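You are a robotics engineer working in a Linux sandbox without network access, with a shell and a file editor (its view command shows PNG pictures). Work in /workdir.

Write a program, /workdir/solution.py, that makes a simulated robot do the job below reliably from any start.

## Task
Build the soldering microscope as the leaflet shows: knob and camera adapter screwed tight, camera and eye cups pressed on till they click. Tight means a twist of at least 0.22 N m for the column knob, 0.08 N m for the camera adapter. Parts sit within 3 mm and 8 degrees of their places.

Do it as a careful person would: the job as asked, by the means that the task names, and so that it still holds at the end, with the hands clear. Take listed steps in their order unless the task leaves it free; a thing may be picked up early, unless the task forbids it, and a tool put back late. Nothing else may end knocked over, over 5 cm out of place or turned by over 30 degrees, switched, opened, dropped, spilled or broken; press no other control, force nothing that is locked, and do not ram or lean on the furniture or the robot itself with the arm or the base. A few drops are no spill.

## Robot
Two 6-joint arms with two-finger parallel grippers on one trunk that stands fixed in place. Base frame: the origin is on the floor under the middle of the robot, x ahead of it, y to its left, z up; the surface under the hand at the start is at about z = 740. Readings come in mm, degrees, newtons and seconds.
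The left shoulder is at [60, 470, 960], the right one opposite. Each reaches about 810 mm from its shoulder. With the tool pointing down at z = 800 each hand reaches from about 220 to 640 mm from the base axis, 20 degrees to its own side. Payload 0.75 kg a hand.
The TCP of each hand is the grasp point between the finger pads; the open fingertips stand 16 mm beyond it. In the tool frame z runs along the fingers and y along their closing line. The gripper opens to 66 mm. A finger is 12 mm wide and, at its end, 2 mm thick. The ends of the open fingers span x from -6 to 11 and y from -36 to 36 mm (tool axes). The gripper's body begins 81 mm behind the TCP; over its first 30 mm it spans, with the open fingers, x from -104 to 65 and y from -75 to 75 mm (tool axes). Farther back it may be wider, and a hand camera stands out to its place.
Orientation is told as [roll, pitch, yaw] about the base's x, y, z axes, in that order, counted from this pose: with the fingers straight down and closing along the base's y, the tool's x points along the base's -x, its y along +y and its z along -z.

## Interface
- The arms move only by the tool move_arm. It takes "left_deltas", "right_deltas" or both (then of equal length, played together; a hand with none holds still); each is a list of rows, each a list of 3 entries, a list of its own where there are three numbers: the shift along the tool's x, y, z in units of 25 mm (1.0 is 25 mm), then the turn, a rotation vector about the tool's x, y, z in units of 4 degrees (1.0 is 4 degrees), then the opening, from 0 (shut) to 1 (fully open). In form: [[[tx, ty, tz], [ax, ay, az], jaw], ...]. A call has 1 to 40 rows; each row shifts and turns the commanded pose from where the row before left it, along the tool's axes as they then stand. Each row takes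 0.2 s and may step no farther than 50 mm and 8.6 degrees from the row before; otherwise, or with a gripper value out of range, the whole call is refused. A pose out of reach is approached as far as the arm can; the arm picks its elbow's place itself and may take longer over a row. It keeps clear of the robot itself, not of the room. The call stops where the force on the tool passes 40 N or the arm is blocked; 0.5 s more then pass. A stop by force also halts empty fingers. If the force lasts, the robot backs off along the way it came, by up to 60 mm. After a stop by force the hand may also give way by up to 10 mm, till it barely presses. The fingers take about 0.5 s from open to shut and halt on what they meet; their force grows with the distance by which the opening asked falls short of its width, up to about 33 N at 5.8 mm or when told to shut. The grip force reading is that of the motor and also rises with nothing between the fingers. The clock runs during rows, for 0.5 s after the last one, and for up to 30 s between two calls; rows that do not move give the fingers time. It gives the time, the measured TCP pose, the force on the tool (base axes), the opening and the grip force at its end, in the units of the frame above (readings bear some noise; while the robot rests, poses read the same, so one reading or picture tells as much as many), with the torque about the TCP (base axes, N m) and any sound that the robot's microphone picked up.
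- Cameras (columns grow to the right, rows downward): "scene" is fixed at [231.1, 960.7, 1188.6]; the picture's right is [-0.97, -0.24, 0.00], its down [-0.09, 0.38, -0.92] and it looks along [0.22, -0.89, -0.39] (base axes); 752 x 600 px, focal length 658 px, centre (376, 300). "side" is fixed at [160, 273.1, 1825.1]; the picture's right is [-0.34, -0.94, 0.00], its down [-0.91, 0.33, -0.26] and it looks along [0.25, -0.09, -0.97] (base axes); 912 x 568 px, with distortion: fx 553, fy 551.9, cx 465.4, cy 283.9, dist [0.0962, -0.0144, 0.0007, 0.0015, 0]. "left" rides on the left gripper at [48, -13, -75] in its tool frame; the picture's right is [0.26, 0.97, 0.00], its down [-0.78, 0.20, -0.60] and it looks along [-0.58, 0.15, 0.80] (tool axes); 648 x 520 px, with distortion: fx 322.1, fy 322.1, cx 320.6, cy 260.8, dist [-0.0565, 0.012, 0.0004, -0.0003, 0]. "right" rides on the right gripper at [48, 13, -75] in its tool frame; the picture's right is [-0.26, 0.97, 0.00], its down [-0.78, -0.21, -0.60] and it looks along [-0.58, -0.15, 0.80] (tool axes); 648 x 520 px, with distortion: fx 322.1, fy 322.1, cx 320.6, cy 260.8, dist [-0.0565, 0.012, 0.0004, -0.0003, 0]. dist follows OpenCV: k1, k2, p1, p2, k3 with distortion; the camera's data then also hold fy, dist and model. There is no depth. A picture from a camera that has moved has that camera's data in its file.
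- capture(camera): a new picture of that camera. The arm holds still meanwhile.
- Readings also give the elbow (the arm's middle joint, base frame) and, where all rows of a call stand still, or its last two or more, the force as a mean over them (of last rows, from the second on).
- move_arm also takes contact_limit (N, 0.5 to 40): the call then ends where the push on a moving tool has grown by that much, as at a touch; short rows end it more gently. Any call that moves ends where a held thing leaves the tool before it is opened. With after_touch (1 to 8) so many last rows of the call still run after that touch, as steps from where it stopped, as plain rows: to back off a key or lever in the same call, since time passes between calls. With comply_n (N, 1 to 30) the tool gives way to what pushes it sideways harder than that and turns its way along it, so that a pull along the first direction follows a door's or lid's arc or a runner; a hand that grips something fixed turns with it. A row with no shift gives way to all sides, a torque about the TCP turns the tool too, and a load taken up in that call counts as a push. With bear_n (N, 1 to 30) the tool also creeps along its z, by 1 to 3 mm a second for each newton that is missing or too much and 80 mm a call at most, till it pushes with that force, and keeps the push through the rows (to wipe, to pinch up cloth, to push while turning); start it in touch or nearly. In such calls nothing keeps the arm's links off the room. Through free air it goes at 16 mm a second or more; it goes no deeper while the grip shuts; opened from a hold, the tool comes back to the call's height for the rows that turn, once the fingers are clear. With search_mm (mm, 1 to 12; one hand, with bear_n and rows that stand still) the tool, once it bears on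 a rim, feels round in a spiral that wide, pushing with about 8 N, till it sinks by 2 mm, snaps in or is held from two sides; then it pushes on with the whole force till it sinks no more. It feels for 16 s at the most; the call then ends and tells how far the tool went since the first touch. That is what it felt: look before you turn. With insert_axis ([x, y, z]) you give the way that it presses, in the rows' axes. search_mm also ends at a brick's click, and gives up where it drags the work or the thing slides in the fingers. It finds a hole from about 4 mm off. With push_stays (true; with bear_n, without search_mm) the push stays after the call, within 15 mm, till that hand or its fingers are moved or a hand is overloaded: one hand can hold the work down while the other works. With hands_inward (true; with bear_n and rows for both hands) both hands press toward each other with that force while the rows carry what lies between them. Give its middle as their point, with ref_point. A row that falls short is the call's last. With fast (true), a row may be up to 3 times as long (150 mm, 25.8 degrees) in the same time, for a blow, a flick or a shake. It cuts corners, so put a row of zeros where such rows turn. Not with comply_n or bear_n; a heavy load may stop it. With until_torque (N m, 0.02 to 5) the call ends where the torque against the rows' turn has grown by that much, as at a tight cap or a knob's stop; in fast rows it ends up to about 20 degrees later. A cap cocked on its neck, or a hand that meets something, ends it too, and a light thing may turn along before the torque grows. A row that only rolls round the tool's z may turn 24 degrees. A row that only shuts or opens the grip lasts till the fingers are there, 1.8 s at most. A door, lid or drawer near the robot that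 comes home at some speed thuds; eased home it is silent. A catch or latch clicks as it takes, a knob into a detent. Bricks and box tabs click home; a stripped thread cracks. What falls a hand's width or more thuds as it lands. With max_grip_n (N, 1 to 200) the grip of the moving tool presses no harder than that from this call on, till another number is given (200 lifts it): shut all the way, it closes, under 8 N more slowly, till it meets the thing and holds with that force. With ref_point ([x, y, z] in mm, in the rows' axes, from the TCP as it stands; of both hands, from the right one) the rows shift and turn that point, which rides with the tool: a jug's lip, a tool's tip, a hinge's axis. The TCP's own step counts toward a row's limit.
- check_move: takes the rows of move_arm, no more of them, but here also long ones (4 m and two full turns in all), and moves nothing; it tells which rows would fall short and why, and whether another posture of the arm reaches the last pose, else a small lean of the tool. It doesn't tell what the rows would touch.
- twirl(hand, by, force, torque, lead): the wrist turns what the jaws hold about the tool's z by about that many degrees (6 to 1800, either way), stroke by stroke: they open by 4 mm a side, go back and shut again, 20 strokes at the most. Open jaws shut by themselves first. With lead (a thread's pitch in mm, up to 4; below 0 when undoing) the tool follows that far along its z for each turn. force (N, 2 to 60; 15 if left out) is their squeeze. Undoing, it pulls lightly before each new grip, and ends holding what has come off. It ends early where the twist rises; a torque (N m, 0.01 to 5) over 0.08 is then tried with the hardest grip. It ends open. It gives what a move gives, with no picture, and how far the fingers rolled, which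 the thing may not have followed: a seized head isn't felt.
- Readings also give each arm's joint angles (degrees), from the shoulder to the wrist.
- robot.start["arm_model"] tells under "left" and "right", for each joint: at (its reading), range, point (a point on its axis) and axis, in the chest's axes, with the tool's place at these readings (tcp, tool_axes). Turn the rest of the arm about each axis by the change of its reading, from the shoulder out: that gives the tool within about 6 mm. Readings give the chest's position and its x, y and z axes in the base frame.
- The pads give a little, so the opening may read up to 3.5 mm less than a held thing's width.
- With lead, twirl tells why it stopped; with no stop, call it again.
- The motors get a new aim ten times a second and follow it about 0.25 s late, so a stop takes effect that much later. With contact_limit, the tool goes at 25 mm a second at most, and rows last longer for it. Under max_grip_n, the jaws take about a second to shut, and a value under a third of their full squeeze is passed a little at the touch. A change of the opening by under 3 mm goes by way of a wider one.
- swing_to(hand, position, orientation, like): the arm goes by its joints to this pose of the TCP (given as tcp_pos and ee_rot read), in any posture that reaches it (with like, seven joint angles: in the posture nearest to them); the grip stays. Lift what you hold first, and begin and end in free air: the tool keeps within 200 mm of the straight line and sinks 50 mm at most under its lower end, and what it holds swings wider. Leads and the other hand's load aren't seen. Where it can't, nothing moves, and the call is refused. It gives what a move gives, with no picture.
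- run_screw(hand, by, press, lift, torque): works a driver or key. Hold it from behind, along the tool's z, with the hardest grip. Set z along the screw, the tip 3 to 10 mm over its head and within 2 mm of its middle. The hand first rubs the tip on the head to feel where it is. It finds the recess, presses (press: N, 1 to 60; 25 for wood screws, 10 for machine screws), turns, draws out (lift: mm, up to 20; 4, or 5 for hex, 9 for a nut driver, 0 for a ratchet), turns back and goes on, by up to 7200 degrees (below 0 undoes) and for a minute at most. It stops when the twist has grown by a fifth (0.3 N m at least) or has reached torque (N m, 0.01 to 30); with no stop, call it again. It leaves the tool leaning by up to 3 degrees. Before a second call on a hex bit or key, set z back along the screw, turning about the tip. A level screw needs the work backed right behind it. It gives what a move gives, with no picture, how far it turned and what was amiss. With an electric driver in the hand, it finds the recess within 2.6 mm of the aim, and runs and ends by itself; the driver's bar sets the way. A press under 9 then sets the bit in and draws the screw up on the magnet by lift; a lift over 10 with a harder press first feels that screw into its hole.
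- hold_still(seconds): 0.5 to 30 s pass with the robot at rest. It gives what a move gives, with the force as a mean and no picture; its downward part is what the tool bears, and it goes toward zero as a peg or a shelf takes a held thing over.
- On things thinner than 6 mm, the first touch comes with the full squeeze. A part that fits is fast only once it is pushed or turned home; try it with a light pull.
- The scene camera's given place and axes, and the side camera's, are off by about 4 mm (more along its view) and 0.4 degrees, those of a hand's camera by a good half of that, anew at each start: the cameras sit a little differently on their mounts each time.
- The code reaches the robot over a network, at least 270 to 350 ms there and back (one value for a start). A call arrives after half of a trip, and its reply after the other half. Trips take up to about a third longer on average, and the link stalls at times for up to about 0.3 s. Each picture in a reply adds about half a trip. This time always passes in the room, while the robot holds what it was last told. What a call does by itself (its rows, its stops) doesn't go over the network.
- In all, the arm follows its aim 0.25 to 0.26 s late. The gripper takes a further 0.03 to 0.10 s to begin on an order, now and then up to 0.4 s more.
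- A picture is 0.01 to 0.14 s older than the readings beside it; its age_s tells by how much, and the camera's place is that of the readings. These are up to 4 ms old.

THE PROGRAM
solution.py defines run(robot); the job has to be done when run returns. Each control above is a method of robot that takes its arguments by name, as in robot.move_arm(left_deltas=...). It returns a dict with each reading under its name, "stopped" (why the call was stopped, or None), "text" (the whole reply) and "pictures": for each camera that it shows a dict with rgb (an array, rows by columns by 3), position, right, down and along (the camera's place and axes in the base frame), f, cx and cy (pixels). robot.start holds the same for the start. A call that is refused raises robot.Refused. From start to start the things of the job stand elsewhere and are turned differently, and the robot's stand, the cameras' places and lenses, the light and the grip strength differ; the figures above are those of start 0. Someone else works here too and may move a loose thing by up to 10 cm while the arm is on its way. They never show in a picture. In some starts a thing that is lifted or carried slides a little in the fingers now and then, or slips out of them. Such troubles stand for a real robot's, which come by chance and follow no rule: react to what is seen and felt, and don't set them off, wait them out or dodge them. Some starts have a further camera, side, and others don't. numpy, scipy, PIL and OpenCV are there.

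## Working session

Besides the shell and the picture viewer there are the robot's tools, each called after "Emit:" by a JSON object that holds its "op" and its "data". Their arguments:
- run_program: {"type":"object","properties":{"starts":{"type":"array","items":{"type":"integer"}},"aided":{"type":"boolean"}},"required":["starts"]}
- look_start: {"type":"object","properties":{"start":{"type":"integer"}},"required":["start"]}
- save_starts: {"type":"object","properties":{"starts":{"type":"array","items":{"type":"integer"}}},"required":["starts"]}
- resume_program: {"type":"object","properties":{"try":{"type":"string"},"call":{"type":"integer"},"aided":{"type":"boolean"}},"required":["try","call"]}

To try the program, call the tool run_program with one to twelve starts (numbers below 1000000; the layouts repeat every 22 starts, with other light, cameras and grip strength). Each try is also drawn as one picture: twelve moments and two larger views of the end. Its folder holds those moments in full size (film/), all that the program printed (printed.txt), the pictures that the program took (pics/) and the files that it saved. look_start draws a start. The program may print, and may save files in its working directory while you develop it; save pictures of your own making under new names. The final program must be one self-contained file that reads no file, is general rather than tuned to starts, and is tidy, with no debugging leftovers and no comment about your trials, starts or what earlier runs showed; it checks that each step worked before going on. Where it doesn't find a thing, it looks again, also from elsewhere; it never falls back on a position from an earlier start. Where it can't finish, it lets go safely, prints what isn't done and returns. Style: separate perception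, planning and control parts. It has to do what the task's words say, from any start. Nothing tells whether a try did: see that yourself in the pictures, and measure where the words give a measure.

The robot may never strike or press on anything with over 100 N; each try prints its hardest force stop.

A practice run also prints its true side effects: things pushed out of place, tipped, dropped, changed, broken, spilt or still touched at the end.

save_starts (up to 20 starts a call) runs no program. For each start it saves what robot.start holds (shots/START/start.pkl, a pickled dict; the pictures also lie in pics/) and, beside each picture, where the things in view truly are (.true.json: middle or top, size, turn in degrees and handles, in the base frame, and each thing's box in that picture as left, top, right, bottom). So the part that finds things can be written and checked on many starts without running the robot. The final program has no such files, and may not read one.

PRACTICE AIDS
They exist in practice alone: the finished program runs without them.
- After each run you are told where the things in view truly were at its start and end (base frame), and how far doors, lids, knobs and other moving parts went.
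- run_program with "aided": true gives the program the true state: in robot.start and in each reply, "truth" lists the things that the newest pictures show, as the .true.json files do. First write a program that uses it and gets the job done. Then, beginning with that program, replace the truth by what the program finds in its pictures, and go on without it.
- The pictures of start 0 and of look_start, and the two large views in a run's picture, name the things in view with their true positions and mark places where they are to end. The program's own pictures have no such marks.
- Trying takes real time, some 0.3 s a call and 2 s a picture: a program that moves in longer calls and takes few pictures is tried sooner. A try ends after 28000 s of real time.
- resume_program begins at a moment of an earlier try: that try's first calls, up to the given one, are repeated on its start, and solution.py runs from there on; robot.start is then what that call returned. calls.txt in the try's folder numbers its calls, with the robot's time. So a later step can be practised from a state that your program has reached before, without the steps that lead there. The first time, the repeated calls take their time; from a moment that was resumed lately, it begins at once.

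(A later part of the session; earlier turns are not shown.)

Emit:
{"op": "run_program", "data": {"starts": [154,156,157,158,161,163,166,168,170,171,173,175]}}

```text
start 154: the program ran to its end; ended at 2528 s after 853 calls; force stops 0; side effects: none; picture: runs/034_start154/film.png
truly, at the start (base frame, mm): blue stage plate middle [357.0, 371.0, 753.0], turned 28.0 degrees; stage clip middle [332.0, 176.0, 751.0], turned 105.0 degrees; stage clip middle [326.0, 295.0, 757.0], turned -107.0 degrees; yellow spot lamp middle [375.0, 21.0, 782.0], turned -38.0 degrees; yellow spot lamp middle [478.0, -109.0, 782.0], turned 167.0 degrees; ring light middle [560.0, 255.0, 761.0], turned -90.0 degrees; red guard lens middle [508.0, -192.0, 758.0], turned -90.0 degrees; brass spacer sleeve middle [522.0, -314.0, 760.0], turned 173.0 degrees; focus arm middle [528.0, 455.0, 770.0], turned 8.0 degrees; black column washer middle [372.0, -222.0, 758.0], turned -90.0 degrees; zoom body middle [693.0, -143.0, 779.0], turned -169.0 degrees; prism head middle [642.0, -252.0, 781.0], turned -5.0 degrees; eyepiece middle [360.0, 113.0, 773.0], turned 1.0 degrees; eyepiece middle [317.0, -50.0, 764.0], turned -147.0 degrees; column knob middle [411.0, -140.0, 761.0], turned -156.0 degrees; camera adapter middle [574.0, -96.0, 768.0], turned -129.0 degrees
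truly, at the end (base frame, mm): blue stage plate middle [503.0, 39.0, 767.0], turned 90.0 degrees; stage clip middle [526.0, 5.0, 775.0], turned -90.0 degrees; stage clip middle [526.0, 72.0, 775.0], turned -89.0 degrees; yellow spot lamp middle [503.0, 104.0, 800.0], turned -90.0 degrees; yellow spot lamp middle [503.0, -28.0, 800.0], turned 89.0 degrees; ring light middle [541.0, 38.0, 871.0], turned -90.0 degrees; red guard lens middle [503.0, 39.0, 874.0], turned -133.0 degrees; brass spacer sleeve middle [601.0, 38.0, 894.0], turned 119.0 degrees; focus arm middle [545.0, 38.0, 927.0], turned -90.0 degrees; black column washer middle [602.0, 38.0, 951.0], turned 93.0 degrees; zoom body middle [504.0, 38.0, 930.0], turned -166.0 degrees; prism head middle [497.0, 38.0, 993.0], turned -90.0 degrees; eyepiece middle [471.0, 71.0, 1021.0], turned -153.0 degrees; eyepiece middle [471.0, 5.0, 1021.0], turned 91.0 degrees; column knob middle [601.0, 38.0, 965.0], turned -174.0 degrees; camera adapter middle [516.0, 38.0, 1012.0], turned 175.0 degrees
The microscope is built.

start 156: the program ran to its end; ended at 2670 s after 938 calls; force stops 0; side effects: none; picture: runs/034_start156/film.png
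truly, at the start (base frame, mm): blue stage plate middle [370.0, 323.0, 753.0], turned -119.0 degrees; stage clip middle [346.0, 186.0, 757.0], turned -50.0 degrees; stage clip middle [373.0, -89.0, 757.0], turned 4.0 degrees; yellow spot lamp middle [675.0, 124.0, 773.0], turned -134.0 degrees; yellow spot lamp middle [692.0, -379.0, 773.0], turned -73.0 degrees; ring light middle [560.0, 155.0, 761.0], turned -90.0 degrees; red guard lens middle [334.0, -471.0, 755.0], turned 69.0 degrees; brass spacer sleeve middle [351.0, -167.0, 760.0], turned 67.0 degrees; focus arm middle [558.0, 321.0, 771.0], turned -60.0 degrees; black column washer middle [372.0, -322.0, 758.0], turned -90.0 degrees; zoom body middle [615.0, -210.0, 788.0], turned -90.0 degrees; prism head middle [595.0, -332.0, 781.0], turned -110.0 degrees; eyepiece middle [312.0, -385.0, 764.0], turned -170.0 degrees; eyepiece middle [503.0, -338.0, 773.0], turned -176.0 degrees; column knob middle [380.0, -262.0, 761.0], turned -47.0 degrees; camera adapter middle [312.0, -299.0, 759.0], turned 10.0 degrees
truly, at the end (base frame, mm): blue stage plate middle [504.0, -60.0, 767.0], turned -90.0 degrees; stage clip middle [527.0, -26.0, 775.0], turned -90.0 degrees; stage clip middle [526.0, -95.0, 775.0], turned -90.0 degrees; yellow spot lamp middle [504.0, 5.0, 800.0], turned -90.0 degrees; yellow spot lamp middle [503.0, -126.0, 800.0], turned 91.0 degrees; ring light middle [541.0, -61.0, 871.0], turned -90.0 degrees; red guard lens middle [504.0, -61.0, 874.0], turned -33.0 degrees; brass spacer sleeve middle [601.0, -61.0, 894.0], turned 137.0 degrees; focus arm middle [545.0, -60.0, 927.0], turned -90.0 degrees; black column washer middle [602.0, -61.0, 951.0], turned 162.0 degrees; zoom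 body middle [504.0, -61.0, 930.0], turned -95.0 degrees; prism head middle [496.0, -61.0, 993.0], turned -90.0 degrees; eyepiece middle [470.0, -28.0, 1020.0], turned -49.0 degrees; eyepiece middle [471.0, -94.0, 1020.0], turned -45.0 degrees; column knob middle [601.0, -60.0, 965.0], turned -180.0 degrees; camera adapter middle [516.0, -61.0, 1012.0], turned -77.0 degrees
Trying again: the stage plate slipped from the fingers.
The microscope is built.

start 157: the program ran to its end; ended at 2932 s after 1005 calls; force stops 0; side effects: none; picture: runs/034_start157/film.png
truly, at the start (base frame, mm): blue stage plate middle [463.0, 192.0, 753.0], turned 105.0 degrees; stage clip middle [372.0, 223.0, 747.0], turned -85.0 degrees; stage clip middle [367.0, 100.0, 748.0], turned 13.0 degrees; yellow spot lamp middle [417.0, -9.0, 782.0], turned -113.0 degrees; yellow spot lamp middle [475.0, -501.0, 782.0], turned 95.0 degrees; ring light middle [655.0, 96.0, 761.0], turned -163.0 degrees; red guard lens middle [402.0, -163.0, 758.0], turned -32.0 degrees; brass spacer sleeve middle [579.0, -454.0, 760.0], turned -110.0 degrees; focus arm middle [621.0, 296.0, 770.0], turned -75.0 degrees; black column washer middle [422.0, -372.0, 758.0], turned -90.0 degrees; zoom body middle [688.0, -271.0, 788.0], turned 141.0 degrees; prism head middle [679.0, -474.0, 781.0], turned -158.0 degrees; eyepiece middle [370.0, -326.0, 764.0], turned -39.0 degrees; eyepiece middle [498.0, -233.0, 773.0], turned -73.0 degrees; column knob middle [372.0, -248.0, 756.0], turned -80.0 degrees; camera adapter middle [440.0, -442.0, 768.0], turned -107.0 degrees
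truly, at the end (base frame, mm): blue stage plate middle [555.0, -110.0, 767.0], turned 90.0 degrees; stage clip middle [578.0, -76.0, 775.0], turned -91.0 degrees; stage clip middle [578.0, -144.0, 775.0], turned -90.0 degrees; yellow spot lamp middle [555.0, -44.0, 800.0], turned -90.0 degrees; yellow spot lamp middle [555.0, -176.0, 800.0], turned 90.0 degrees; ring light middle [592.0, -110.0, 871.0], turned -90.0 degrees; red guard lens middle [555.0, -110.0, 874.0], turned 29.0 degrees; brass spacer sleeve middle [653.0, -110.0, 894.0], turned -123.0 degrees; focus arm middle [596.0, -110.0, 927.0], turned -91.0 degrees; black column washer middle [653.0, -110.0, 951.0], turned 132.0 degrees; zoom body middle [555.0, -109.0, 930.0], turned 165.0 degrees; prism head middle [548.0, -109.0, 993.0], turned -89.0 degrees; eyepiece middle [522.0, -76.0, 1020.0], turned 99.0 degrees; eyepiece middle [523.0, -142.0, 1020.0], turned 57.0 degrees; column knob middle [653.0, -110.0, 965.0], turned 104.0 degrees; camera adapter middle [568.0, -109.0, 1012.0], turned -113.0 degrees
Trying again: the stage plate slipped from the fingers.
Trying again: the stage clip slipped from the fingers.
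The microscope is built.

start 158: the program ran to its end; ended at 4233 s after 1557 calls; force stops 0; side effects: ms eye1 on the floor; picture: runs/034_start158/film.png
truly, at the start (base frame, mm): blue stage plate middle [397.0, 331.0, 753.0], turned -27.0 degrees; stage clip middle [558.0, 355.0, 748.0], turned 71.0 degrees; stage clip middle [637.0, 356.0, 748.0], turned 101.0 degrees; yellow spot lamp middle [351.0, -20.0, 782.0], turned 41.0 degrees; yellow spot lamp middle [715.0, -286.0, 773.0], turned -142.0 degrees; ring light middle [629.0, 128.0, 761.0], turned 153.0 degrees; red guard lens middle [723.0, -199.0, 750.0], turned 22.0 degrees; brass spacer sleeve middle [474.0, -372.0, 760.0], turned 2.0 degrees; focus arm middle [563.0, 275.0, 771.0], turned -90.0 degrees; black column washer middle [372.0, -322.0, 758.0], turned -90.0 degrees; zoom body middle [510.0, -223.0, 788.0], turned 120.0 degrees; prism head middle [573.0, -387.0, 781.0], turned -13.0 degrees; eyepiece middle [374.0, -160.0, 773.0], turned 161.0 degrees; eyepiece middle [317.0, -214.0, 764.0], turned -107.0 degrees; column knob middle [316.0, -402.0, 752.0], turned -114.0 degrees; camera adapter middle [522.0, -521.0, 759.0], turned 116.0 degrees
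truly, at the end (base frame, mm): blue stage plate middle [504.0, -61.0, 767.0], turned -90.0 degrees; stage clip middle [527.0, -94.0, 775.0], turned -91.0 degrees; stage clip middle [526.0, -27.0, 775.0], turned -90.0 degrees; yellow spot lamp middle [503.0, -126.0, 800.0], turned 90.0 degrees; yellow spot lamp middle [504.0, 6.0, 800.0], turned -90.0 degrees; ring light middle [542.0, -62.0, 871.0], turned -89.0 degrees; red guard lens middle [504.0, -62.0, 874.0], turned 16.0 degrees; brass spacer sleeve middle [602.0, -61.0, 894.0], turned -8.0 degrees; focus arm middle [545.0, -61.0, 927.0], turned -90.0 degrees; black column washer middle [602.0, -61.0, 951.0], turned 18.0 degrees; zoom body middle [504.0, -62.0, 930.0], turned 45.0 degrees; prism head middle [497.0, -62.0, 993.0], turned -90.0 degrees; eyepiece middle [471.0, -95.0, 1020.0], turned 34.0 degrees; eyepiece middle [575.0, -813.0, 15.0], turned -47.0 degrees; column knob middle [602.0, -60.0, 965.0], turned -29.0 degrees; camera adapter middle [516.0, -62.0, 1012.0], turned -103.0 degrees
Trying again: the stage plate slipped from the fingers.
Trying again: the stage plate slipped from the fingers.
Trying again: the stage clip is not where it was.
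Trying again: the focus arm is not where it was.
Trying again: no eyepiece has been found.
Trying again: no eyepiece has been found.
Trying again: no eyepiece has been found.
Trying again: no eyepiece has been found.
Trying again: no eyepiece has been found.
Trying again: no eyepiece has been found.
Trying again: no eyepiece has been found.
Trying again: no eyepiece has been found.
Trying again: no eyepiece has been found.
Trying again: no eyepiece has been found.
Giving up: the eyepiece could not be fitted.
Not fitted: eyepiece, eye cup, eye cup.

start 161: the program ran to its end; ended at 3018 s after 1033 calls; force stops 0; side effects: none; picture: runs/034_start161/film.png
truly, at the start (base frame, mm): blue stage plate middle [321.0, 376.0, 753.0], turned 13.0 degrees; stage clip middle [340.0, 298.0, 757.0], turned 29.0 degrees; stage clip middle [463.0, -95.0, 757.0], turned 60.0 degrees; yellow spot lamp middle [527.0, 170.0, 782.0], turned -10.0 degrees; yellow spot lamp middle [354.0, 158.0, 782.0], turned -21.0 degrees; ring light middle [510.0, 255.0, 761.0], turned -90.0 degrees; red guard lens middle [294.0, -20.0, 758.0], turned 126.0 degrees; brass spacer sleeve middle [596.0, -272.0, 760.0], turned -122.0 degrees; focus arm middle [459.0, 459.0, 769.0], turned 16.0 degrees; black column washer middle [322.0, -222.0, 758.0], turned -90.0 degrees; zoom body middle [565.0, -110.0, 788.0], turned -90.0 degrees; prism head middle [353.0, -424.0, 772.0], turned -127.0 degrees; eyepiece middle [278.0, 127.0, 764.0], turned 170.0 degrees; eyepiece middle [383.0, -246.0, 773.0], turned 139.0 degrees; column knob middle [472.0, -268.0, 761.0], turned -97.0 degrees; camera adapter middle [589.0, -206.0, 768.0], turned -141.0 degrees
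truly, at the end (base frame, mm): blue stage plate middle [456.0, 40.0, 767.0], turned 90.0 degrees; stage clip middle [478.0, 7.0, 775.0], turned -90.0 degrees; stage clip middle [479.0, 74.0, 775.0], turned -90.0 degrees; yellow spot lamp middle [456.0, 106.0, 800.0], turned -90.0 degrees; yellow spot lamp middle [456.0, -26.0, 800.0], turned 91.0 degrees; ring light middle [493.0, 40.0, 871.0], turned -90.0 degrees; red guard lens middle [455.0, 40.0, 874.0], turned 144.0 degrees; brass spacer sleeve middle [553.0, 41.0, 894.0], turned -159.0 degrees; focus arm middle [496.0, 40.0, 927.0], turned -90.0 degrees; black column washer middle [554.0, 40.0, 951.0], turned 39.0 degrees; zoom body middle [456.0, 40.0, 930.0], turned -96.0 degrees; prism head middle [449.0, 40.0, 993.0], turned -90.0 degrees; eyepiece middle [423.0, 73.0, 1020.0], turned 127.0 degrees; eyepiece middle [423.0, 7.0, 1020.0], turned 136.0 degrees; column knob middle [553.0, 41.0, 965.0], turned -175.0 degrees; camera adapter middle [468.0, 40.0, 1012.0], turned -29.0 degrees
Trying again: the fingers do not get round the stage clip.
Trying again: the spot lamp has slipped from the fingers.
Trying again: the spot lamp has slipped from the fingers.
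Trying again: the fingers have not closed on the eye cup.
Trying again: the eye cup is not where it was.
The microscope is built.

start 163: the program ran to its end; ended at 728 s after 203 calls; force stops 0; side effects: none; picture: runs/034_start163/film.png
truly, at the start (base frame, mm): blue stage plate middle [326.0, 212.0, 753.0], turned 5.0 degrees; stage clip middle [264.0, 284.0, 748.0], turned -28.0 degrees; stage clip middle [350.0, 125.0, 757.0], turned 161.0 degrees; yellow spot lamp middle [397.0, 308.0, 782.0], turned 99.0 degrees; yellow spot lamp middle [494.0, 109.0, 782.0], turned -42.0 degrees; ring light middle [510.0, 205.0, 761.0], turned -90.0 degrees; red guard lens middle [559.0, -418.0, 756.0], turned -107.0 degrees; brass spacer sleeve middle [460.0, -354.0, 760.0], turned 106.0 degrees; focus arm middle [588.0, 420.0, 769.0], turned 176.0 degrees; black column washer middle [322.0, -272.0, 758.0], turned -90.0 degrees; zoom body middle [598.0, -149.0, 788.0], turned -90.0 degrees; prism head middle [558.0, -276.0, 781.0], turned -124.0 degrees; eyepiece middle [381.0, -318.0, 773.0], turned 83.0 degrees; eyepiece middle [277.0, 51.0, 764.0], turned -50.0 degrees; column knob middle [309.0, -204.0, 761.0], turned 42.0 degrees; camera adapter middle [402.0, -494.0, 759.0], turned -167.0 degrees
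truly, at the end (base frame, mm): blue stage plate middle [453.0, -9.0, 767.0], turned 90.0 degrees; stage clip middle [264.0, 284.0, 748.0], turned -28.0 degrees; stage clip middle [476.0, -44.0, 775.0], turned -89.0 degrees; yellow spot lamp middle [397.0, 308.0, 782.0], turned 99.0 degrees; yellow spot lamp middle [494.0, 109.0, 782.0], turned -42.0 degrees; ring light middle [510.0, 205.0, 761.0], turned -90.0 degrees; red guard lens middle [559.0, -418.0, 756.0], turned -107.0 degrees; brass spacer sleeve middle [460.0, -354.0, 760.0], turned 106.0 degrees; focus arm middle [588.0, 420.0, 768.0], turned 176.0 degrees; black column washer middle [322.0, -272.0, 758.0], turned -90.0 degrees; zoom body middle [598.0, -149.0, 788.0], turned -90.0 degrees; prism head middle [558.0, -276.0, 781.0], turned -124.0 degrees; eyepiece middle [381.0, -318.0, 773.0], turned 83.0 degrees; eyepiece middle [277.0, 51.0, 764.0], turned -50.0 degrees; column knob middle [309.0, -204.0, 761.0], turned 42.0 degrees; camera adapter middle [402.0, -494.0, 759.0], turned -167.0 degrees
Trying again: the stage clip seems to lie where no hand can take it.
Trying again: the stage clip seems to lie where no hand can take it.
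Trying again: the stage clip seems to lie where no hand can take it.
Trying again: the stage clip is not where it was.
Trying again: the stage clip is not where it was.
Trying again: the stage clip seems to lie where no hand can take it.
Trying again: the stage clip is not where it was.
Trying again: the stage clip is not where it was.
Trying again: the stage clip is not where it was.
Trying again: the stage clip is not where it was.
Giving up: the stage clip could not be fitted.
Not fitted: stage clip, spot lamp, spot lamp, ring light, guard lens, spacer sleeve, focus arm, column washer, column knob, zoom body, prism head, camera adapter, camera, eyepiece, eyepiece, eye cup, eye cup.

start 166: the program ran to its end; ended at 2305 s after 768 calls; force stops 0; side effects: none; picture: runs/034_start166/film.png
truly, at the start (base frame, mm): blue stage plate middle [314.0, 388.0, 753.0], turned 153.0 degrees; stage clip middle [550.0, 459.0, 748.0], turned 115.0 degrees; stage clip middle [594.0, 201.0, 748.0], turned 2.0 degrees; yellow spot lamp middle [269.0, -87.0, 782.0], turned 56.0 degrees; yellow spot lamp middle [381.0, -167.0, 782.0], turned 157.0 degrees; ring light middle [460.0, 205.0, 761.0], turned -90.0 degrees; red guard lens middle [347.0, -377.0, 758.0], turned -58.0 degrees; brass spacer sleeve middle [423.0, -354.0, 760.0], turned 120.0 degrees; focus arm middle [463.0, 325.0, 771.0], turned -90.0 degrees; black column washer middle [272.0, -272.0, 758.0], turned -90.0 degrees; zoom body middle [308.0, -171.0, 788.0], turned 165.0 degrees; prism head middle [518.0, -331.0, 781.0], turned -89.0 degrees; eyepiece middle [417.0, -298.0, 773.0], turned 92.0 degrees; eyepiece middle [277.0, 44.0, 773.0], turned 59.0 degrees; column knob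 middle [314.0, -479.0, 752.0], turned -97.0 degrees; camera adapter middle [447.0, -448.0, 756.0], turned -178.0 degrees
truly, at the end (base frame, mm): blue stage plate middle [403.0, -10.0, 767.0], turned -90.0 degrees; stage clip middle [426.0, 24.0, 775.0], turned -90.0 degrees; stage clip middle [426.0, -44.0, 775.0], turned -88.0 degrees; yellow spot lamp middle [404.0, 56.0, 800.0], turned -90.0 degrees; yellow spot lamp middle [403.0, -76.0, 800.0], turned 89.0 degrees; ring light middle [441.0, -10.0, 871.0], turned -91.0 degrees; red guard lens middle [403.0, -9.0, 874.0], turned 165.0 degrees; brass spacer sleeve middle [501.0, -11.0, 894.0], turned 44.0 degrees; focus arm middle [444.0, -10.0, 927.0], turned -91.0 degrees; black column washer middle [502.0, -11.0, 951.0], turned -149.0 degrees; zoom body middle [404.0, -10.0, 930.0], turned 13.0 degrees; prism head middle [396.0, -10.0, 993.0], turned -91.0 degrees; eyepiece middle [370.0, -42.0, 1020.0], turned 83.0 degrees; eyepiece middle [371.0, 24.0, 1020.0], turned 39.0 degrees; column knob middle [501.0, -10.0, 965.0], turned 159.0 degrees; camera adapter middle [416.0, -10.0, 1012.0], turned -58.0 degrees
The microscope is built.

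start 168: the program ran to its end; ended at 2743 s after 926 calls; force stops 0; side effects: none; picture: runs/034_start168/film.png
truly, at the start (base frame, mm): blue stage plate middle [418.0, 389.0, 753.0], turned 178.0 degrees; stage clip middle [371.0, 261.0, 757.0], turned 105.0 degrees; stage clip middle [353.0, 197.0, 757.0], turned -74.0 degrees; yellow spot lamp middle [446.0, 155.0, 782.0], turned 172.0 degrees; yellow spot lamp middle [568.0, 181.0, 782.0], turned 10.0 degrees; ring light middle [560.0, 255.0, 761.0], turned -90.0 degrees; red guard lens middle [346.0, -372.0, 755.0], turned 46.0 degrees; brass spacer sleeve middle [592.0, -329.0, 760.0], turned -126.0 degrees; focus arm middle [586.0, 450.0, 769.0], turned -87.0 degrees; black column washer middle [372.0, -222.0, 758.0], turned -90.0 degrees; zoom body middle [510.0, -349.0, 788.0], turned -45.0 degrees; prism head middle [635.0, -222.0, 781.0], turned -16.0 degrees; eyepiece middle [311.0, -117.0, 764.0], turned -141.0 degrees; eyepiece middle [522.0, -204.0, 773.0], turned 47.0 degrees; column knob middle [461.0, -247.0, 761.0], turned 18.0 degrees; camera adapter middle [436.0, -168.0, 768.0], turned 69.0 degrees
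truly, at the end (base frame, mm): blue stage plate middle [504.0, 40.0, 767.0], turned -90.0 degrees; stage clip middle [527.0, 6.0, 775.0], turned -90.0 degrees; stage clip middle [527.0, 74.0, 775.0], turned -90.0 degrees; yellow spot lamp middle [504.0, -26.0, 800.0], turned 90.0 degrees; yellow spot lamp middle [504.0, 106.0, 800.0], turned -90.0 degrees; ring light middle [542.0, 41.0, 871.0], turned -91.0 degrees; red guard lens middle [503.0, 43.0, 874.0], turned -153.0 degrees; brass spacer sleeve middle [602.0, 40.0, 894.0], turned -40.0 degrees; focus arm middle [545.0, 41.0, 927.0], turned -91.0 degrees; black column washer middle [602.0, 40.0, 951.0], turned -175.0 degrees; zoom body middle [504.0, 41.0, 930.0], turned -135.0 degrees; prism head middle [497.0, 41.0, 993.0], turned -89.0 degrees; eyepiece middle [471.0, 73.0, 1020.0], turned -131.0 degrees; eyepiece middle [472.0, 8.0, 1020.0], turned -17.0 degrees; column knob middle [602.0, 40.0, 965.0], turned 173.0 degrees; camera adapter middle [517.0, 42.0, 1012.0], turned -36.0 degrees
Trying again: the stage clip slipped from the fingers.
Trying again: the right arm cannot reach that far.
The microscope is built.

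start 170: the program ran to its end; ended at 3122 s after 1055 calls; force stops 0; side effects: none; picture: runs/034_start170/film.png
truly, at the start (base frame, mm): blue stage plate middle [469.0, 419.0, 753.0], turned -118.0 degrees; stage clip middle [408.0, 67.0, 757.0], turned 73.0 degrees; stage clip middle [363.0, 333.0, 748.0], turned 20.0 degrees; yellow spot lamp middle [784.0, 450.0, 751.0], turned 83.0 degrees; yellow spot lamp middle [696.0, -395.0, 755.0], turned -148.0 degrees; ring light middle [610.0, 255.0, 761.0], turned -90.0 degrees; red guard lens middle [558.0, -192.0, 758.0], turned -90.0 degrees; brass spacer sleeve middle [365.0, -174.0, 751.0], turned -80.0 degrees; focus arm middle [620.0, 460.0, 769.0], turned 169.0 degrees; black column washer middle [422.0, -222.0, 758.0], turned -90.0 degrees; zoom body middle [696.0, -135.0, 788.0], turned -124.0 degrees; prism head middle [671.0, -251.0, 781.0], turned 22.0 degrees; eyepiece middle [535.0, -95.0, 773.0], turned -155.0 degrees; eyepiece middle [473.0, -202.0, 773.0], turned -143.0 degrees; column knob middle [555.0, -262.0, 761.0], turned 131.0 degrees; camera adapter middle [544.0, -391.0, 756.0], turned -178.0 degrees
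truly, at the end (base frame, mm): blue stage plate middle [555.0, 41.0, 767.0], turned 90.0 degrees; stage clip middle [578.0, 74.0, 775.0], turned -90.0 degrees; stage clip middle [578.0, 6.0, 775.0], turned -90.0 degrees; yellow spot lamp middle [555.0, 106.0, 800.0], turned -90.0 degrees; yellow spot lamp middle [554.0, -25.0, 800.0], turned 91.0 degrees; ring light middle [593.0, 41.0, 871.0], turned -91.0 degrees; red guard lens middle [555.0, 42.0, 874.0], turned -112.0 degrees; brass spacer sleeve middle [653.0, 40.0, 894.0], turned -161.0 degrees; focus arm middle [596.0, 42.0, 927.0], turned -92.0 degrees; black column washer middle [653.0, 40.0, 951.0], turned -160.0 degrees; zoom body middle [555.0, 43.0, 930.0], turned -64.0 degrees; prism head middle [548.0, 43.0, 993.0], turned -89.0 degrees; eyepiece middle [522.0, 76.0, 1020.0], turned 125.0 degrees; eyepiece middle [523.0, 10.0, 1021.0], turned -22.0 degrees; column knob middle [653.0, 40.0, 965.0], turned -47.0 degrees; camera adapter middle [568.0, 43.0, 1012.0], turned -99.0 degrees
Trying again: the focus arm slipped from the fingers.
The microscope is built.

start 171: the program ran to its end; ended at 2706 s after 905 calls; force stops 0; side effects: none; picture: runs/034_start171/film.png
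truly, at the start (base frame, mm): blue stage plate middle [390.0, 341.0, 753.0], turned 127.0 degrees; stage clip middle [356.0, 131.0, 757.0], turned -177.0 degrees; stage clip middle [310.0, 275.0, 748.0], turned 18.0 degrees; yellow spot lamp middle [406.0, 231.0, 782.0], turned 30.0 degrees; yellow spot lamp middle [608.0, -324.0, 782.0], turned -93.0 degrees; ring light middle [560.0, 155.0, 761.0], turned -90.0 degrees; red guard lens middle [522.0, -250.0, 758.0], turned -38.0 degrees; brass spacer sleeve middle [432.0, -353.0, 760.0], turned 107.0 degrees; focus arm middle [593.0, 362.0, 769.0], turned 153.0 degrees; black column washer middle [372.0, -322.0, 758.0], turned -90.0 degrees; zoom body middle [762.0, -324.0, 779.0], turned -91.0 degrees; prism head middle [501.0, -531.0, 772.0], turned 71.0 degrees; eyepiece middle [694.0, -246.0, 764.0], turned -86.0 degrees; eyepiece middle [658.0, -420.0, 773.0], turned -13.0 degrees; column knob middle [515.0, -366.0, 761.0], turned -6.0 degrees; camera adapter middle [364.0, -539.0, 759.0], turned 126.0 degrees
truly, at the end (base frame, mm): blue stage plate middle [503.0, -61.0, 767.0], turned -90.0 degrees; stage clip middle [526.0, -94.0, 775.0], turned -90.0 degrees; stage clip middle [527.0, -27.0, 775.0], turned -90.0 degrees; yellow spot lamp middle [503.0, 6.0, 800.0], turned -90.0 degrees; yellow spot lamp middle [503.0, -127.0, 800.0], turned 92.0 degrees; ring light middle [541.0, -61.0, 871.0], turned -90.0 degrees; red guard lens middle [503.0, -61.0, 874.0], turned -49.0 degrees; brass spacer sleeve middle [601.0, -60.0, 894.0], turned 64.0 degrees; focus arm middle [544.0, -60.0, 927.0], turned -90.0 degrees; black column washer middle [602.0, -61.0, 951.0], turned 26.0 degrees; zoom body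 middle [504.0, -60.0, 930.0], turned -92.0 degrees; prism head middle [496.0, -60.0, 993.0], turned -89.0 degrees; eyepiece middle [470.0, -27.0, 1020.0], turned -123.0 degrees; eyepiece middle [471.0, -93.0, 1020.0], turned 33.0 degrees; column knob middle [601.0, -60.0, 965.0], turned 47.0 degrees; camera adapter middle [516.0, -59.0, 1012.0], turned -60.0 degrees
Trying again: the focus arm is not where it was.
Trying again: the focus arm is not where it was.
The microscope is built.

start 173: the program ran to its end; ended at 2853 s after 1004 calls; force stops 0; side effects: none; picture: runs/034_start173/film.png
truly, at the start (base frame, mm): blue stage plate middle [304.0, 210.0, 753.0], turned -66.0 degrees; stage clip middle [387.0, 63.0, 757.0], turned 92.0 degrees; stage clip middle [322.0, -48.0, 757.0], turned -140.0 degrees; yellow spot lamp middle [586.0, 24.0, 782.0], turned 72.0 degrees; yellow spot lamp middle [388.0, -509.0, 782.0], turned -44.0 degrees; ring light middle [510.0, 105.0, 761.0], turned -90.0 degrees; red guard lens middle [511.0, -250.0, 758.0], turned 114.0 degrees; brass spacer sleeve middle [321.0, -433.0, 760.0], turned -138.0 degrees; focus arm middle [461.0, 291.0, 771.0], turned -173.0 degrees; black column washer middle [322.0, -372.0, 758.0], turned -90.0 degrees; zoom body middle [687.0, -349.0, 779.0], turned -121.0 degrees; prism head middle [542.0, -367.0, 781.0], turned 50.0 degrees; eyepiece middle [358.0, -238.0, 773.0], turned -149.0 degrees; eyepiece middle [333.0, -302.0, 773.0], turned -17.0 degrees; column knob middle [443.0, -451.0, 761.0], turned 2.0 degrees; camera adapter middle [435.0, -364.0, 768.0], turned 103.0 degrees
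truly, at the end (base frame, mm): blue stage plate middle [454.0, -111.0, 767.0], turned -90.0 degrees; stage clip middle [477.0, -77.0, 775.0], turned -91.0 degrees; stage clip middle [477.0, -145.0, 775.0], turned -91.0 degrees; yellow spot lamp middle [454.0, -45.0, 800.0], turned -94.0 degrees; yellow spot lamp middle [454.0, -176.0, 800.0], turned 91.0 degrees; ring light middle [492.0, -112.0, 871.0], turned -89.0 degrees; red guard lens middle [454.0, -112.0, 874.0], turned 165.0 degrees; brass spacer sleeve middle [552.0, -111.0, 894.0], turned -174.0 degrees; focus arm middle [495.0, -112.0, 927.0], turned -89.0 degrees; black column washer middle [553.0, -111.0, 951.0], turned 137.0 degrees; zoom body middle [455.0, -112.0, 930.0], turned -97.0 degrees; prism head middle [448.0, -112.0, 993.0], turned -91.0 degrees; eyepiece middle [421.0, -145.0, 1020.0], turned -135.0 degrees; eyepiece middle [422.0, -79.0, 1020.0], turned 122.0 degrees; column knob middle [552.0, -111.0, 965.0], turned -47.0 degrees; camera adapter middle [467.0, -112.0, 1012.0], turned -141.0 degrees
Trying again: the focus arm does not sit right.
The microscope is built.

start 175: the program ran to its end; ended at 2939 s after 1008 calls; force stops 0; side effects: none; picture: runs/034_start175/film.png
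truly, at the start (base frame, mm): blue stage plate middle [385.0, 197.0, 753.0], turned -103.0 degrees; stage clip middle [459.0, 11.0, 757.0], turned -120.0 degrees; stage clip middle [532.0, 258.0, 757.0], turned 12.0 degrees; yellow spot lamp middle [369.0, 74.0, 773.0], turned -105.0 degrees; yellow spot lamp middle [513.0, -313.0, 782.0], turned 21.0 degrees; ring light middle [610.0, 105.0, 761.0], turned -90.0 degrees; red guard lens middle [540.0, -505.0, 758.0], turned -164.0 degrees; brass spacer sleeve middle [626.0, -386.0, 760.0], turned -25.0 degrees; focus arm middle [655.0, 262.0, 771.0], turned -52.0 degrees; black column washer middle [422.0, -372.0, 758.0], turned -90.0 degrees; zoom body middle [747.0, -238.0, 779.0], turned -2.0 degrees; prism head middle [598.0, -273.0, 781.0], turned 107.0 degrees; eyepiece middle [486.0, 102.0, 773.0], turned 170.0 degrees; eyepiece middle [427.0, -136.0, 773.0], turned 20.0 degrees; column knob middle [700.0, -370.0, 761.0], turned -33.0 degrees; camera adapter middle [779.0, -303.0, 759.0], turned -109.0 degrees
truly, at the end (base frame, mm): blue stage plate middle [554.0, -109.0, 767.0], turned 90.0 degrees; stage clip middle [577.0, -144.0, 775.0], turned -90.0 degrees; stage clip middle [577.0, -76.0, 775.0], turned -89.0 degrees; yellow spot lamp middle [554.0, -44.0, 800.0], turned -91.0 degrees; yellow spot lamp middle [554.0, -175.0, 800.0], turned 89.0 degrees; ring light middle [592.0, -110.0, 871.0], turned -90.0 degrees; red guard lens middle [554.0, -111.0, 874.0], turned -123.0 degrees; brass spacer sleeve middle [652.0, -110.0, 894.0], turned -66.0 degrees; focus arm middle [595.0, -109.0, 927.0], turned -91.0 degrees; black column washer middle [652.0, -110.0, 951.0], turned 127.0 degrees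; zoom body middle [555.0, -109.0, 930.0], turned 77.0 degrees; prism head middle [548.0, -109.0, 993.0], turned -89.0 degrees; eyepiece middle [521.0, -76.0, 1020.0], turned 120.0 degrees; eyepiece middle [522.0, -142.0, 1020.0], turned 117.0 degrees; column knob middle [652.0, -110.0, 965.0], turned -90.0 degrees; camera adapter middle [567.0, -108.0, 1012.0], turned -56.0 degrees
Trying again: the stage clip slipped from the fingers.
Trying again: the stage clip slipped from the fingers.
Trying again: the column washer slipped from the fingers.
The microscope is built.
```

```bash
cd /workdir && for d in runs/0[23]*; do s=$(stat -c %Y $d/printed.txt 2>/dev/null); f=$(ls -tr $d/pics/* 2>/dev/null | head -1); b=$(stat -c %Y $f 2>/dev/null); echo "$d $(date -u -d @$s +%d-%H:%M) first $(date -u -d @${b:-0} +%d-%H:%M) calls $(wc -l < $d/calls.txt) pics $(ls $d/pics/*.png 2>/dev/null | wc -l)"; done | tail -75
```

```text
runs/028_start7 22-06:43 first 01-00:00 calls  pics 0
runs/028_start8 22-06:43 first 01-00:00 calls  pics 0
runs/028_start9 22-06:43 first 01-00:00 calls  pics 0
runs/029_start10 22-07:25 first 01-00:00 calls 712 pics 0
runs/029_start14 22-07:22 first 01-00:00 calls 718 pics 0
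runs/029_start15 22-06:46 first 01-00:00 calls 715 pics 0
runs/029_start17 22-07:32 first 01-00:00 calls 816 pics 0
runs/029_start18 22-08:00 first 01-00:00 calls 680 pics 0
runs/029_start19 22-07:32 first 01-00:00 calls 523 pics 0
runs/029_start4 22-07:26 first 01-00:00 calls 451 pics 0
runs/029_start5 22-08:00 first 01-00:00 calls 721 pics 0
runs/029_start6 22-07:58 first 01-00:00 calls 762 pics 0
runs/029_start7 22-07:53 first 01-00:00 calls 820 pics 0
runs/029_start8 22-08:00 first 01-00:00 calls 830 pics 0
runs/029_start9 22-07:49 first 01-00:00 calls 557 pics 0
runs/030_start0 22-13:51 first 01-00:00 calls 999 pics 379
runs/030_start1 22-13:49 first 01-00:00 calls 958 pics 361
runs/030_start11 22-13:36 first 01-00:00 calls 881 pics 333
runs/030_start12 22-13:50 first 01-00:00 calls 1066 pics 418
runs/030_start13 22-13:35 first 01-00:00 calls 935 pics 371
runs/030_start16 22-13:33 first 01-00:00 calls 1152 pics 389
runs/030_start2 22-13:50 first 01-00:00 calls 953 pics 367
runs/030_start20 22-13:55 first 01-00:00 calls 966 pics 356
runs/030_start21 22-13:19 first 01-00:00 calls 735 pics 259
runs/030_start3 22-13:54 first 01-00:00 calls 945 pics 344
runs/030_start8 22-13:45 first 01-00:00 calls 960 pics 372
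runs/030_start9 22-13:55 first 01-00:00 calls 932 pics 346
runs/031_start48 22-16:59 first 01-00:00 calls 928 pics 353
runs/031_start49 22-16:58 first 01-00:00 calls 954 pics 348
runs/031_start50 22-17:05 first 01-00:00 calls 988 pics 381
runs/031_start51 22-17:05 first 01-00:00 calls 998 pics 359
runs/031_start54 22-16:54 first 01-00:00 calls 933 pics 356
runs/031_start55 22-16:51 first 01-00:00 calls 901 pics 347
runs/031_start58 22-17:02 first 01-00:00 calls 925 pics 354
runs/031_start59 22-16:59 first 01-00:00 calls 946 pics 357
runs/031_start61 22-16:52 first 01-00:00 calls 917 pics 353
runs/031_start62 22-17:01 first 01-00:00 calls 950 pics 376
runs/031_start63 22-17:00 first 01-00:00 calls 936 pics 359
runs/031_start65 22-17:01 first 01-00:00 calls 1015 pics 383
runs/032_start110 22-19:06 first 01-00:00 calls 926 pics 341
runs/032_start111 22-19:15 first 01-00:00 calls 1002 pics 367
runs/032_start112 22-19:05 first 01-00:00 calls 911 pics 335
runs/032_start113 22-19:22 first 01-00:00 calls 1013 pics 359
runs/032_start117 22-18:58 first 01-00:00 calls 798 pics 295
runs/032_start118 22-19:05 first 01-00:00 calls 857 pics 327
runs/032_start119 22-19:00 first 01-00:00 calls 851 pics 319
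runs/032_start122 22-18:52 first 01-00:00 calls 750 pics 289
runs/032_start123 22-19:14 first 01-00:00 calls 991 pics 373
runs/032_start126 22-19:29 first 01-00:00 calls 1122 pics 395
runs/032_start130 22-19:11 first 01-00:00 calls 960 pics 339
runs/032_start131 22-19:22 first 01-00:00 calls 1031 pics 367
runs/033_start133 22-21:51 first 01-00:00 calls 902 pics 319
runs/033_start136 22-20:30 first 01-00:00 calls 343 pics 121
runs/033_start137 22-22:02 first 01-00:00 calls 999 pics 350
runs/033_start138 22-21:51 first 01-00:00 calls 944 pics 359
runs/033_start140 22-21:41 first 01-00:00 calls 842 pics 316
runs/033_start142 22-21:47 first 01-00:00 calls 885 pics 319
runs/033_start143 22-21:49 first 01-00:00 calls 962 pics 360
runs/033_start146 22-21:56 first 01-00:00 calls 977 pics 354
runs/033_start147 22-21:46 first 01-00:00 calls 916 pics 333
runs/033_start149 22-20:47 first 01-00:00 calls 494 pics 185
runs/033_start150 22-21:45 first 01-00:00 calls 894 pics 342
runs/033_start151 22-21:00 first 01-00:00 calls 554 pics 225
runs/034_start154 22-23:58 first 01-00:00 calls 853 pics 314
runs/034_start156 23-00:01 first 01-00:00 calls 938 pics 356
runs/034_start157 23-00:16 first 01-00:00 calls 1005 pics 367
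runs/034_start158 23-00:29 first 01-00:00 calls 1557 pics 637
runs/034_start161 23-00:24 first 01-00:00 calls 1033 pics 376
runs/034_start163 22-23:00 first 01-00:00 calls 203 pics 100
runs/034_start166 22-23:53 first 01-00:00 calls 768 pics 297
runs/034_start168 23-00:06 first 01-00:00 calls 926 pics 327
runs/034_start170 23-00:18 first 01-00:00 calls 1055 pics 376
runs/034_start171 23-00:01 first 01-00:00 calls 905 pics 338
runs/034_start173 23-00:08 first 01-00:00 calls 1004 pics 382
runs/034_start175 23-00:07 first 01-00:00 calls 1008 pics 365bash: runs/028_start10/calls.txt: No such file or directory
bash: runs/028_start14/calls.txt: No such file or directory
bash: runs/028_start15/calls.txt: No such file or directory
bash: runs/028_start17/calls.txt: No such file or directory
bash: runs/028_start18/calls.txt: No such file or directory
bash: runs/028_start19/calls.txt: No such file or directory
bash: runs/028_start4/calls.txt: No such file or directory
bash: runs/028_start5/calls.txt: No such file or directory
bash: runs/028_start6/calls.txt: No such file or directory
bash: runs/028_start7/calls.txt: No such file or directory
bash: runs/028_start8/calls.txt: No such file or directory
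bash: runs/028_start9/calls.txt: No such file or directory
```

View /workdir/runs/034_start163/film.png

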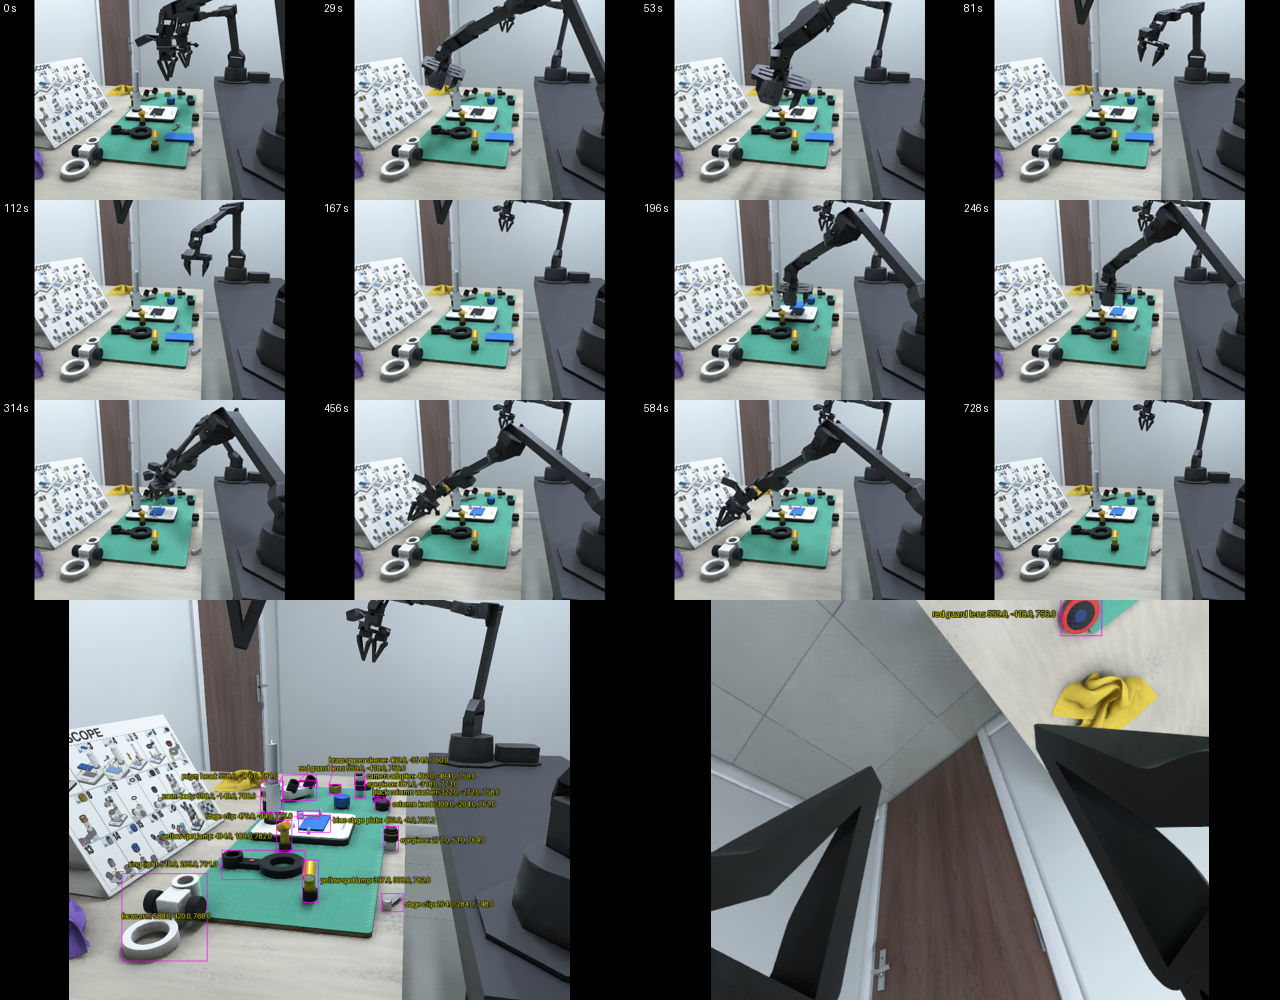

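View /workdir/runs/034_start158/film.png

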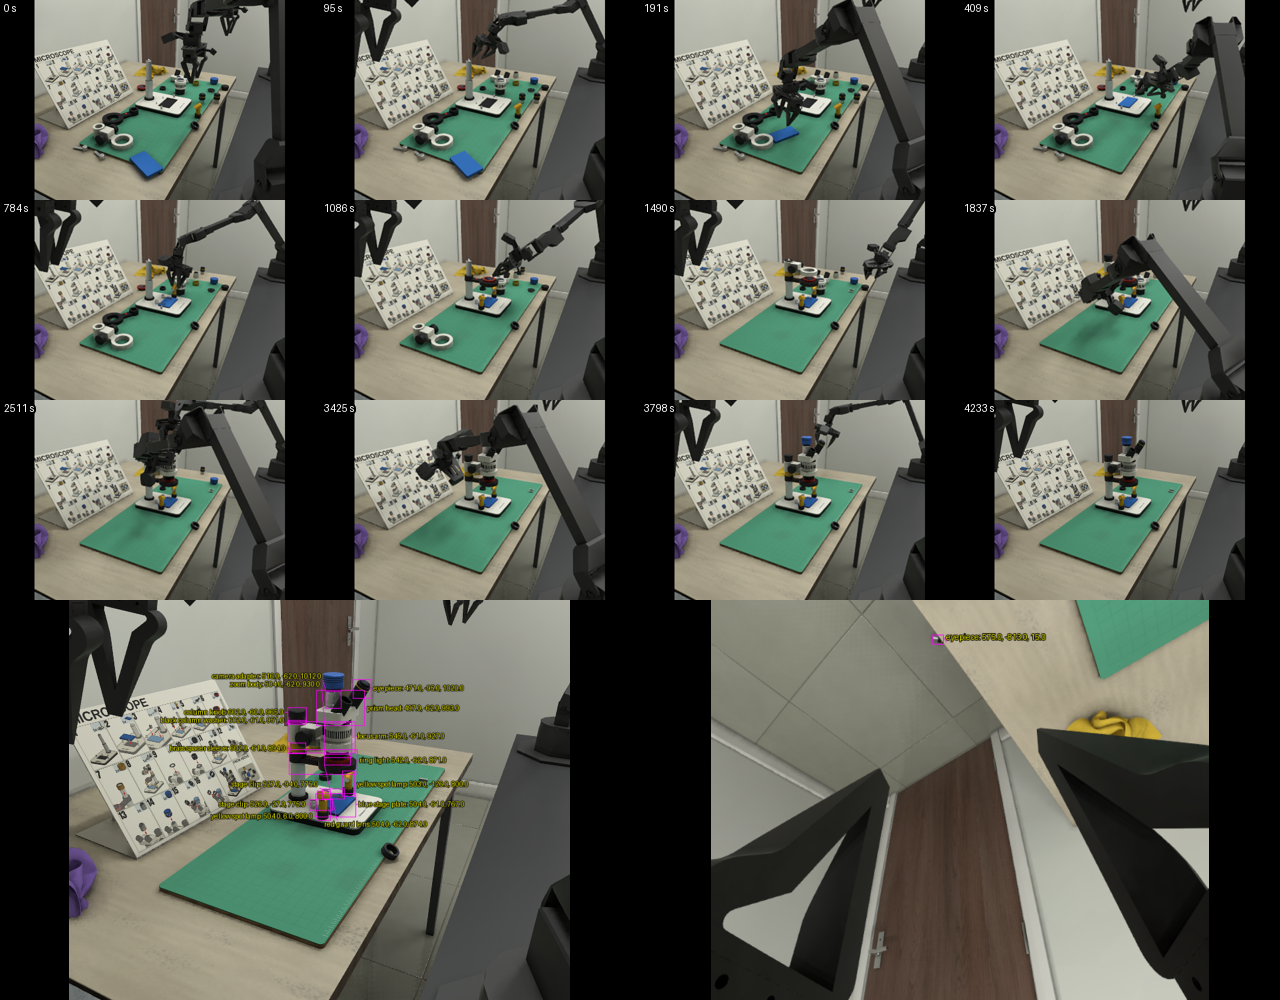

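```bash
cd /workdir && for d in runs/0[012]*; do [ -f $d/calls.txt ] || continue; n=$(wc -l < $d/calls.txt); [ $n -gt 250 ] && echo "$d $(date -u -r $d/printed.txt +%d-%H:%M) calls $n"; done | tail -40; ls -la --time-style=full-iso runs/034_start158 | head -12; ls -l --time-style=full-iso runs/034_start158/pics | sed -n '2p;400p;800p;1200p'; ls -l --time-style=full-iso /tmp/solution_0*.py
```

```text
runs/022_start2 22-04:02 calls 434
runs/022_start7 22-03:54 calls 290
runs/027_start0 22-05:17 calls 253
runs/027_start7 22-05:18 calls 267
runs/027_start9 22-05:47 calls 492
runs/029_start10 22-07:25 calls 712
runs/029_start14 22-07:22 calls 718
runs/029_start15 22-06:46 calls 715
runs/029_start17 22-07:32 calls 816
runs/029_start18 22-08:00 calls 680
runs/029_start19 22-07:32 calls 523
runs/029_start4 22-07:26 calls 451
runs/029_start5 22-08:00 calls 721
runs/029_start6 22-07:58 calls 762
runs/029_start7 22-07:53 calls 820
runs/029_start8 22-08:00 calls 830
runs/029_start9 22-07:49 calls 557
total 1536
drwxr-xr-x   4 agent agent    4096 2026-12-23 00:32:38.259052671 +0000 .
drwxr-xr-x 134 agent agent    4096 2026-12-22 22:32:38.747375993 +0000 ..
-rw-r--r--   1 agent agent   33668 1970-01-01 00:00:00.000000000 +0000 calls.txt
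drwxr-xr-x   2 agent agent    4096 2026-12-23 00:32:37.959052684 +0000 film
-rw-r--r--   1 agent agent 1295444 1970-01-01 00:00:00.000000000 +0000 film.png
drwxr-xr-x   2 agent agent   45056 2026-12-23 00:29:08.908304972 +0000 pics
-rw-r--r--   1 agent agent     716 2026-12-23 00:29:23.155424046 +0000 printed.txt
-rw-r--r--   1 agent agent  171018 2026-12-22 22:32:38.755232375 +0000 solution.py
-rw-r--r-- 1 agent agent    272 1970-01-01 00:00:00.000000000 +0000 000_left.json
-rw-r--r-- 1 agent agent    275 1970-01-01 00:00:00.000000000 +0000 1324_right.json
-rw-r--r-- 1 agent agent    275 1970-01-01 00:00:00.000000000 +0000 283_right.json
-rw-r--r-- 1 agent agent    278 1970-01-01 00:00:00.000000000 +0000 883_left.json
-rw-r--r-- 1 agent agent 167329 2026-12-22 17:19:44.674368331 +0000 /tmp/solution_032.py
-rw-r--r-- 1 agent agent 167899 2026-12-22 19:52:40.450824855 +0000 /tmp/solution_033.py
-rw-r--r-- 1 agent agent 171018 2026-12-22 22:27:18.814243941 +0000 /tmp/solution_034.py
```

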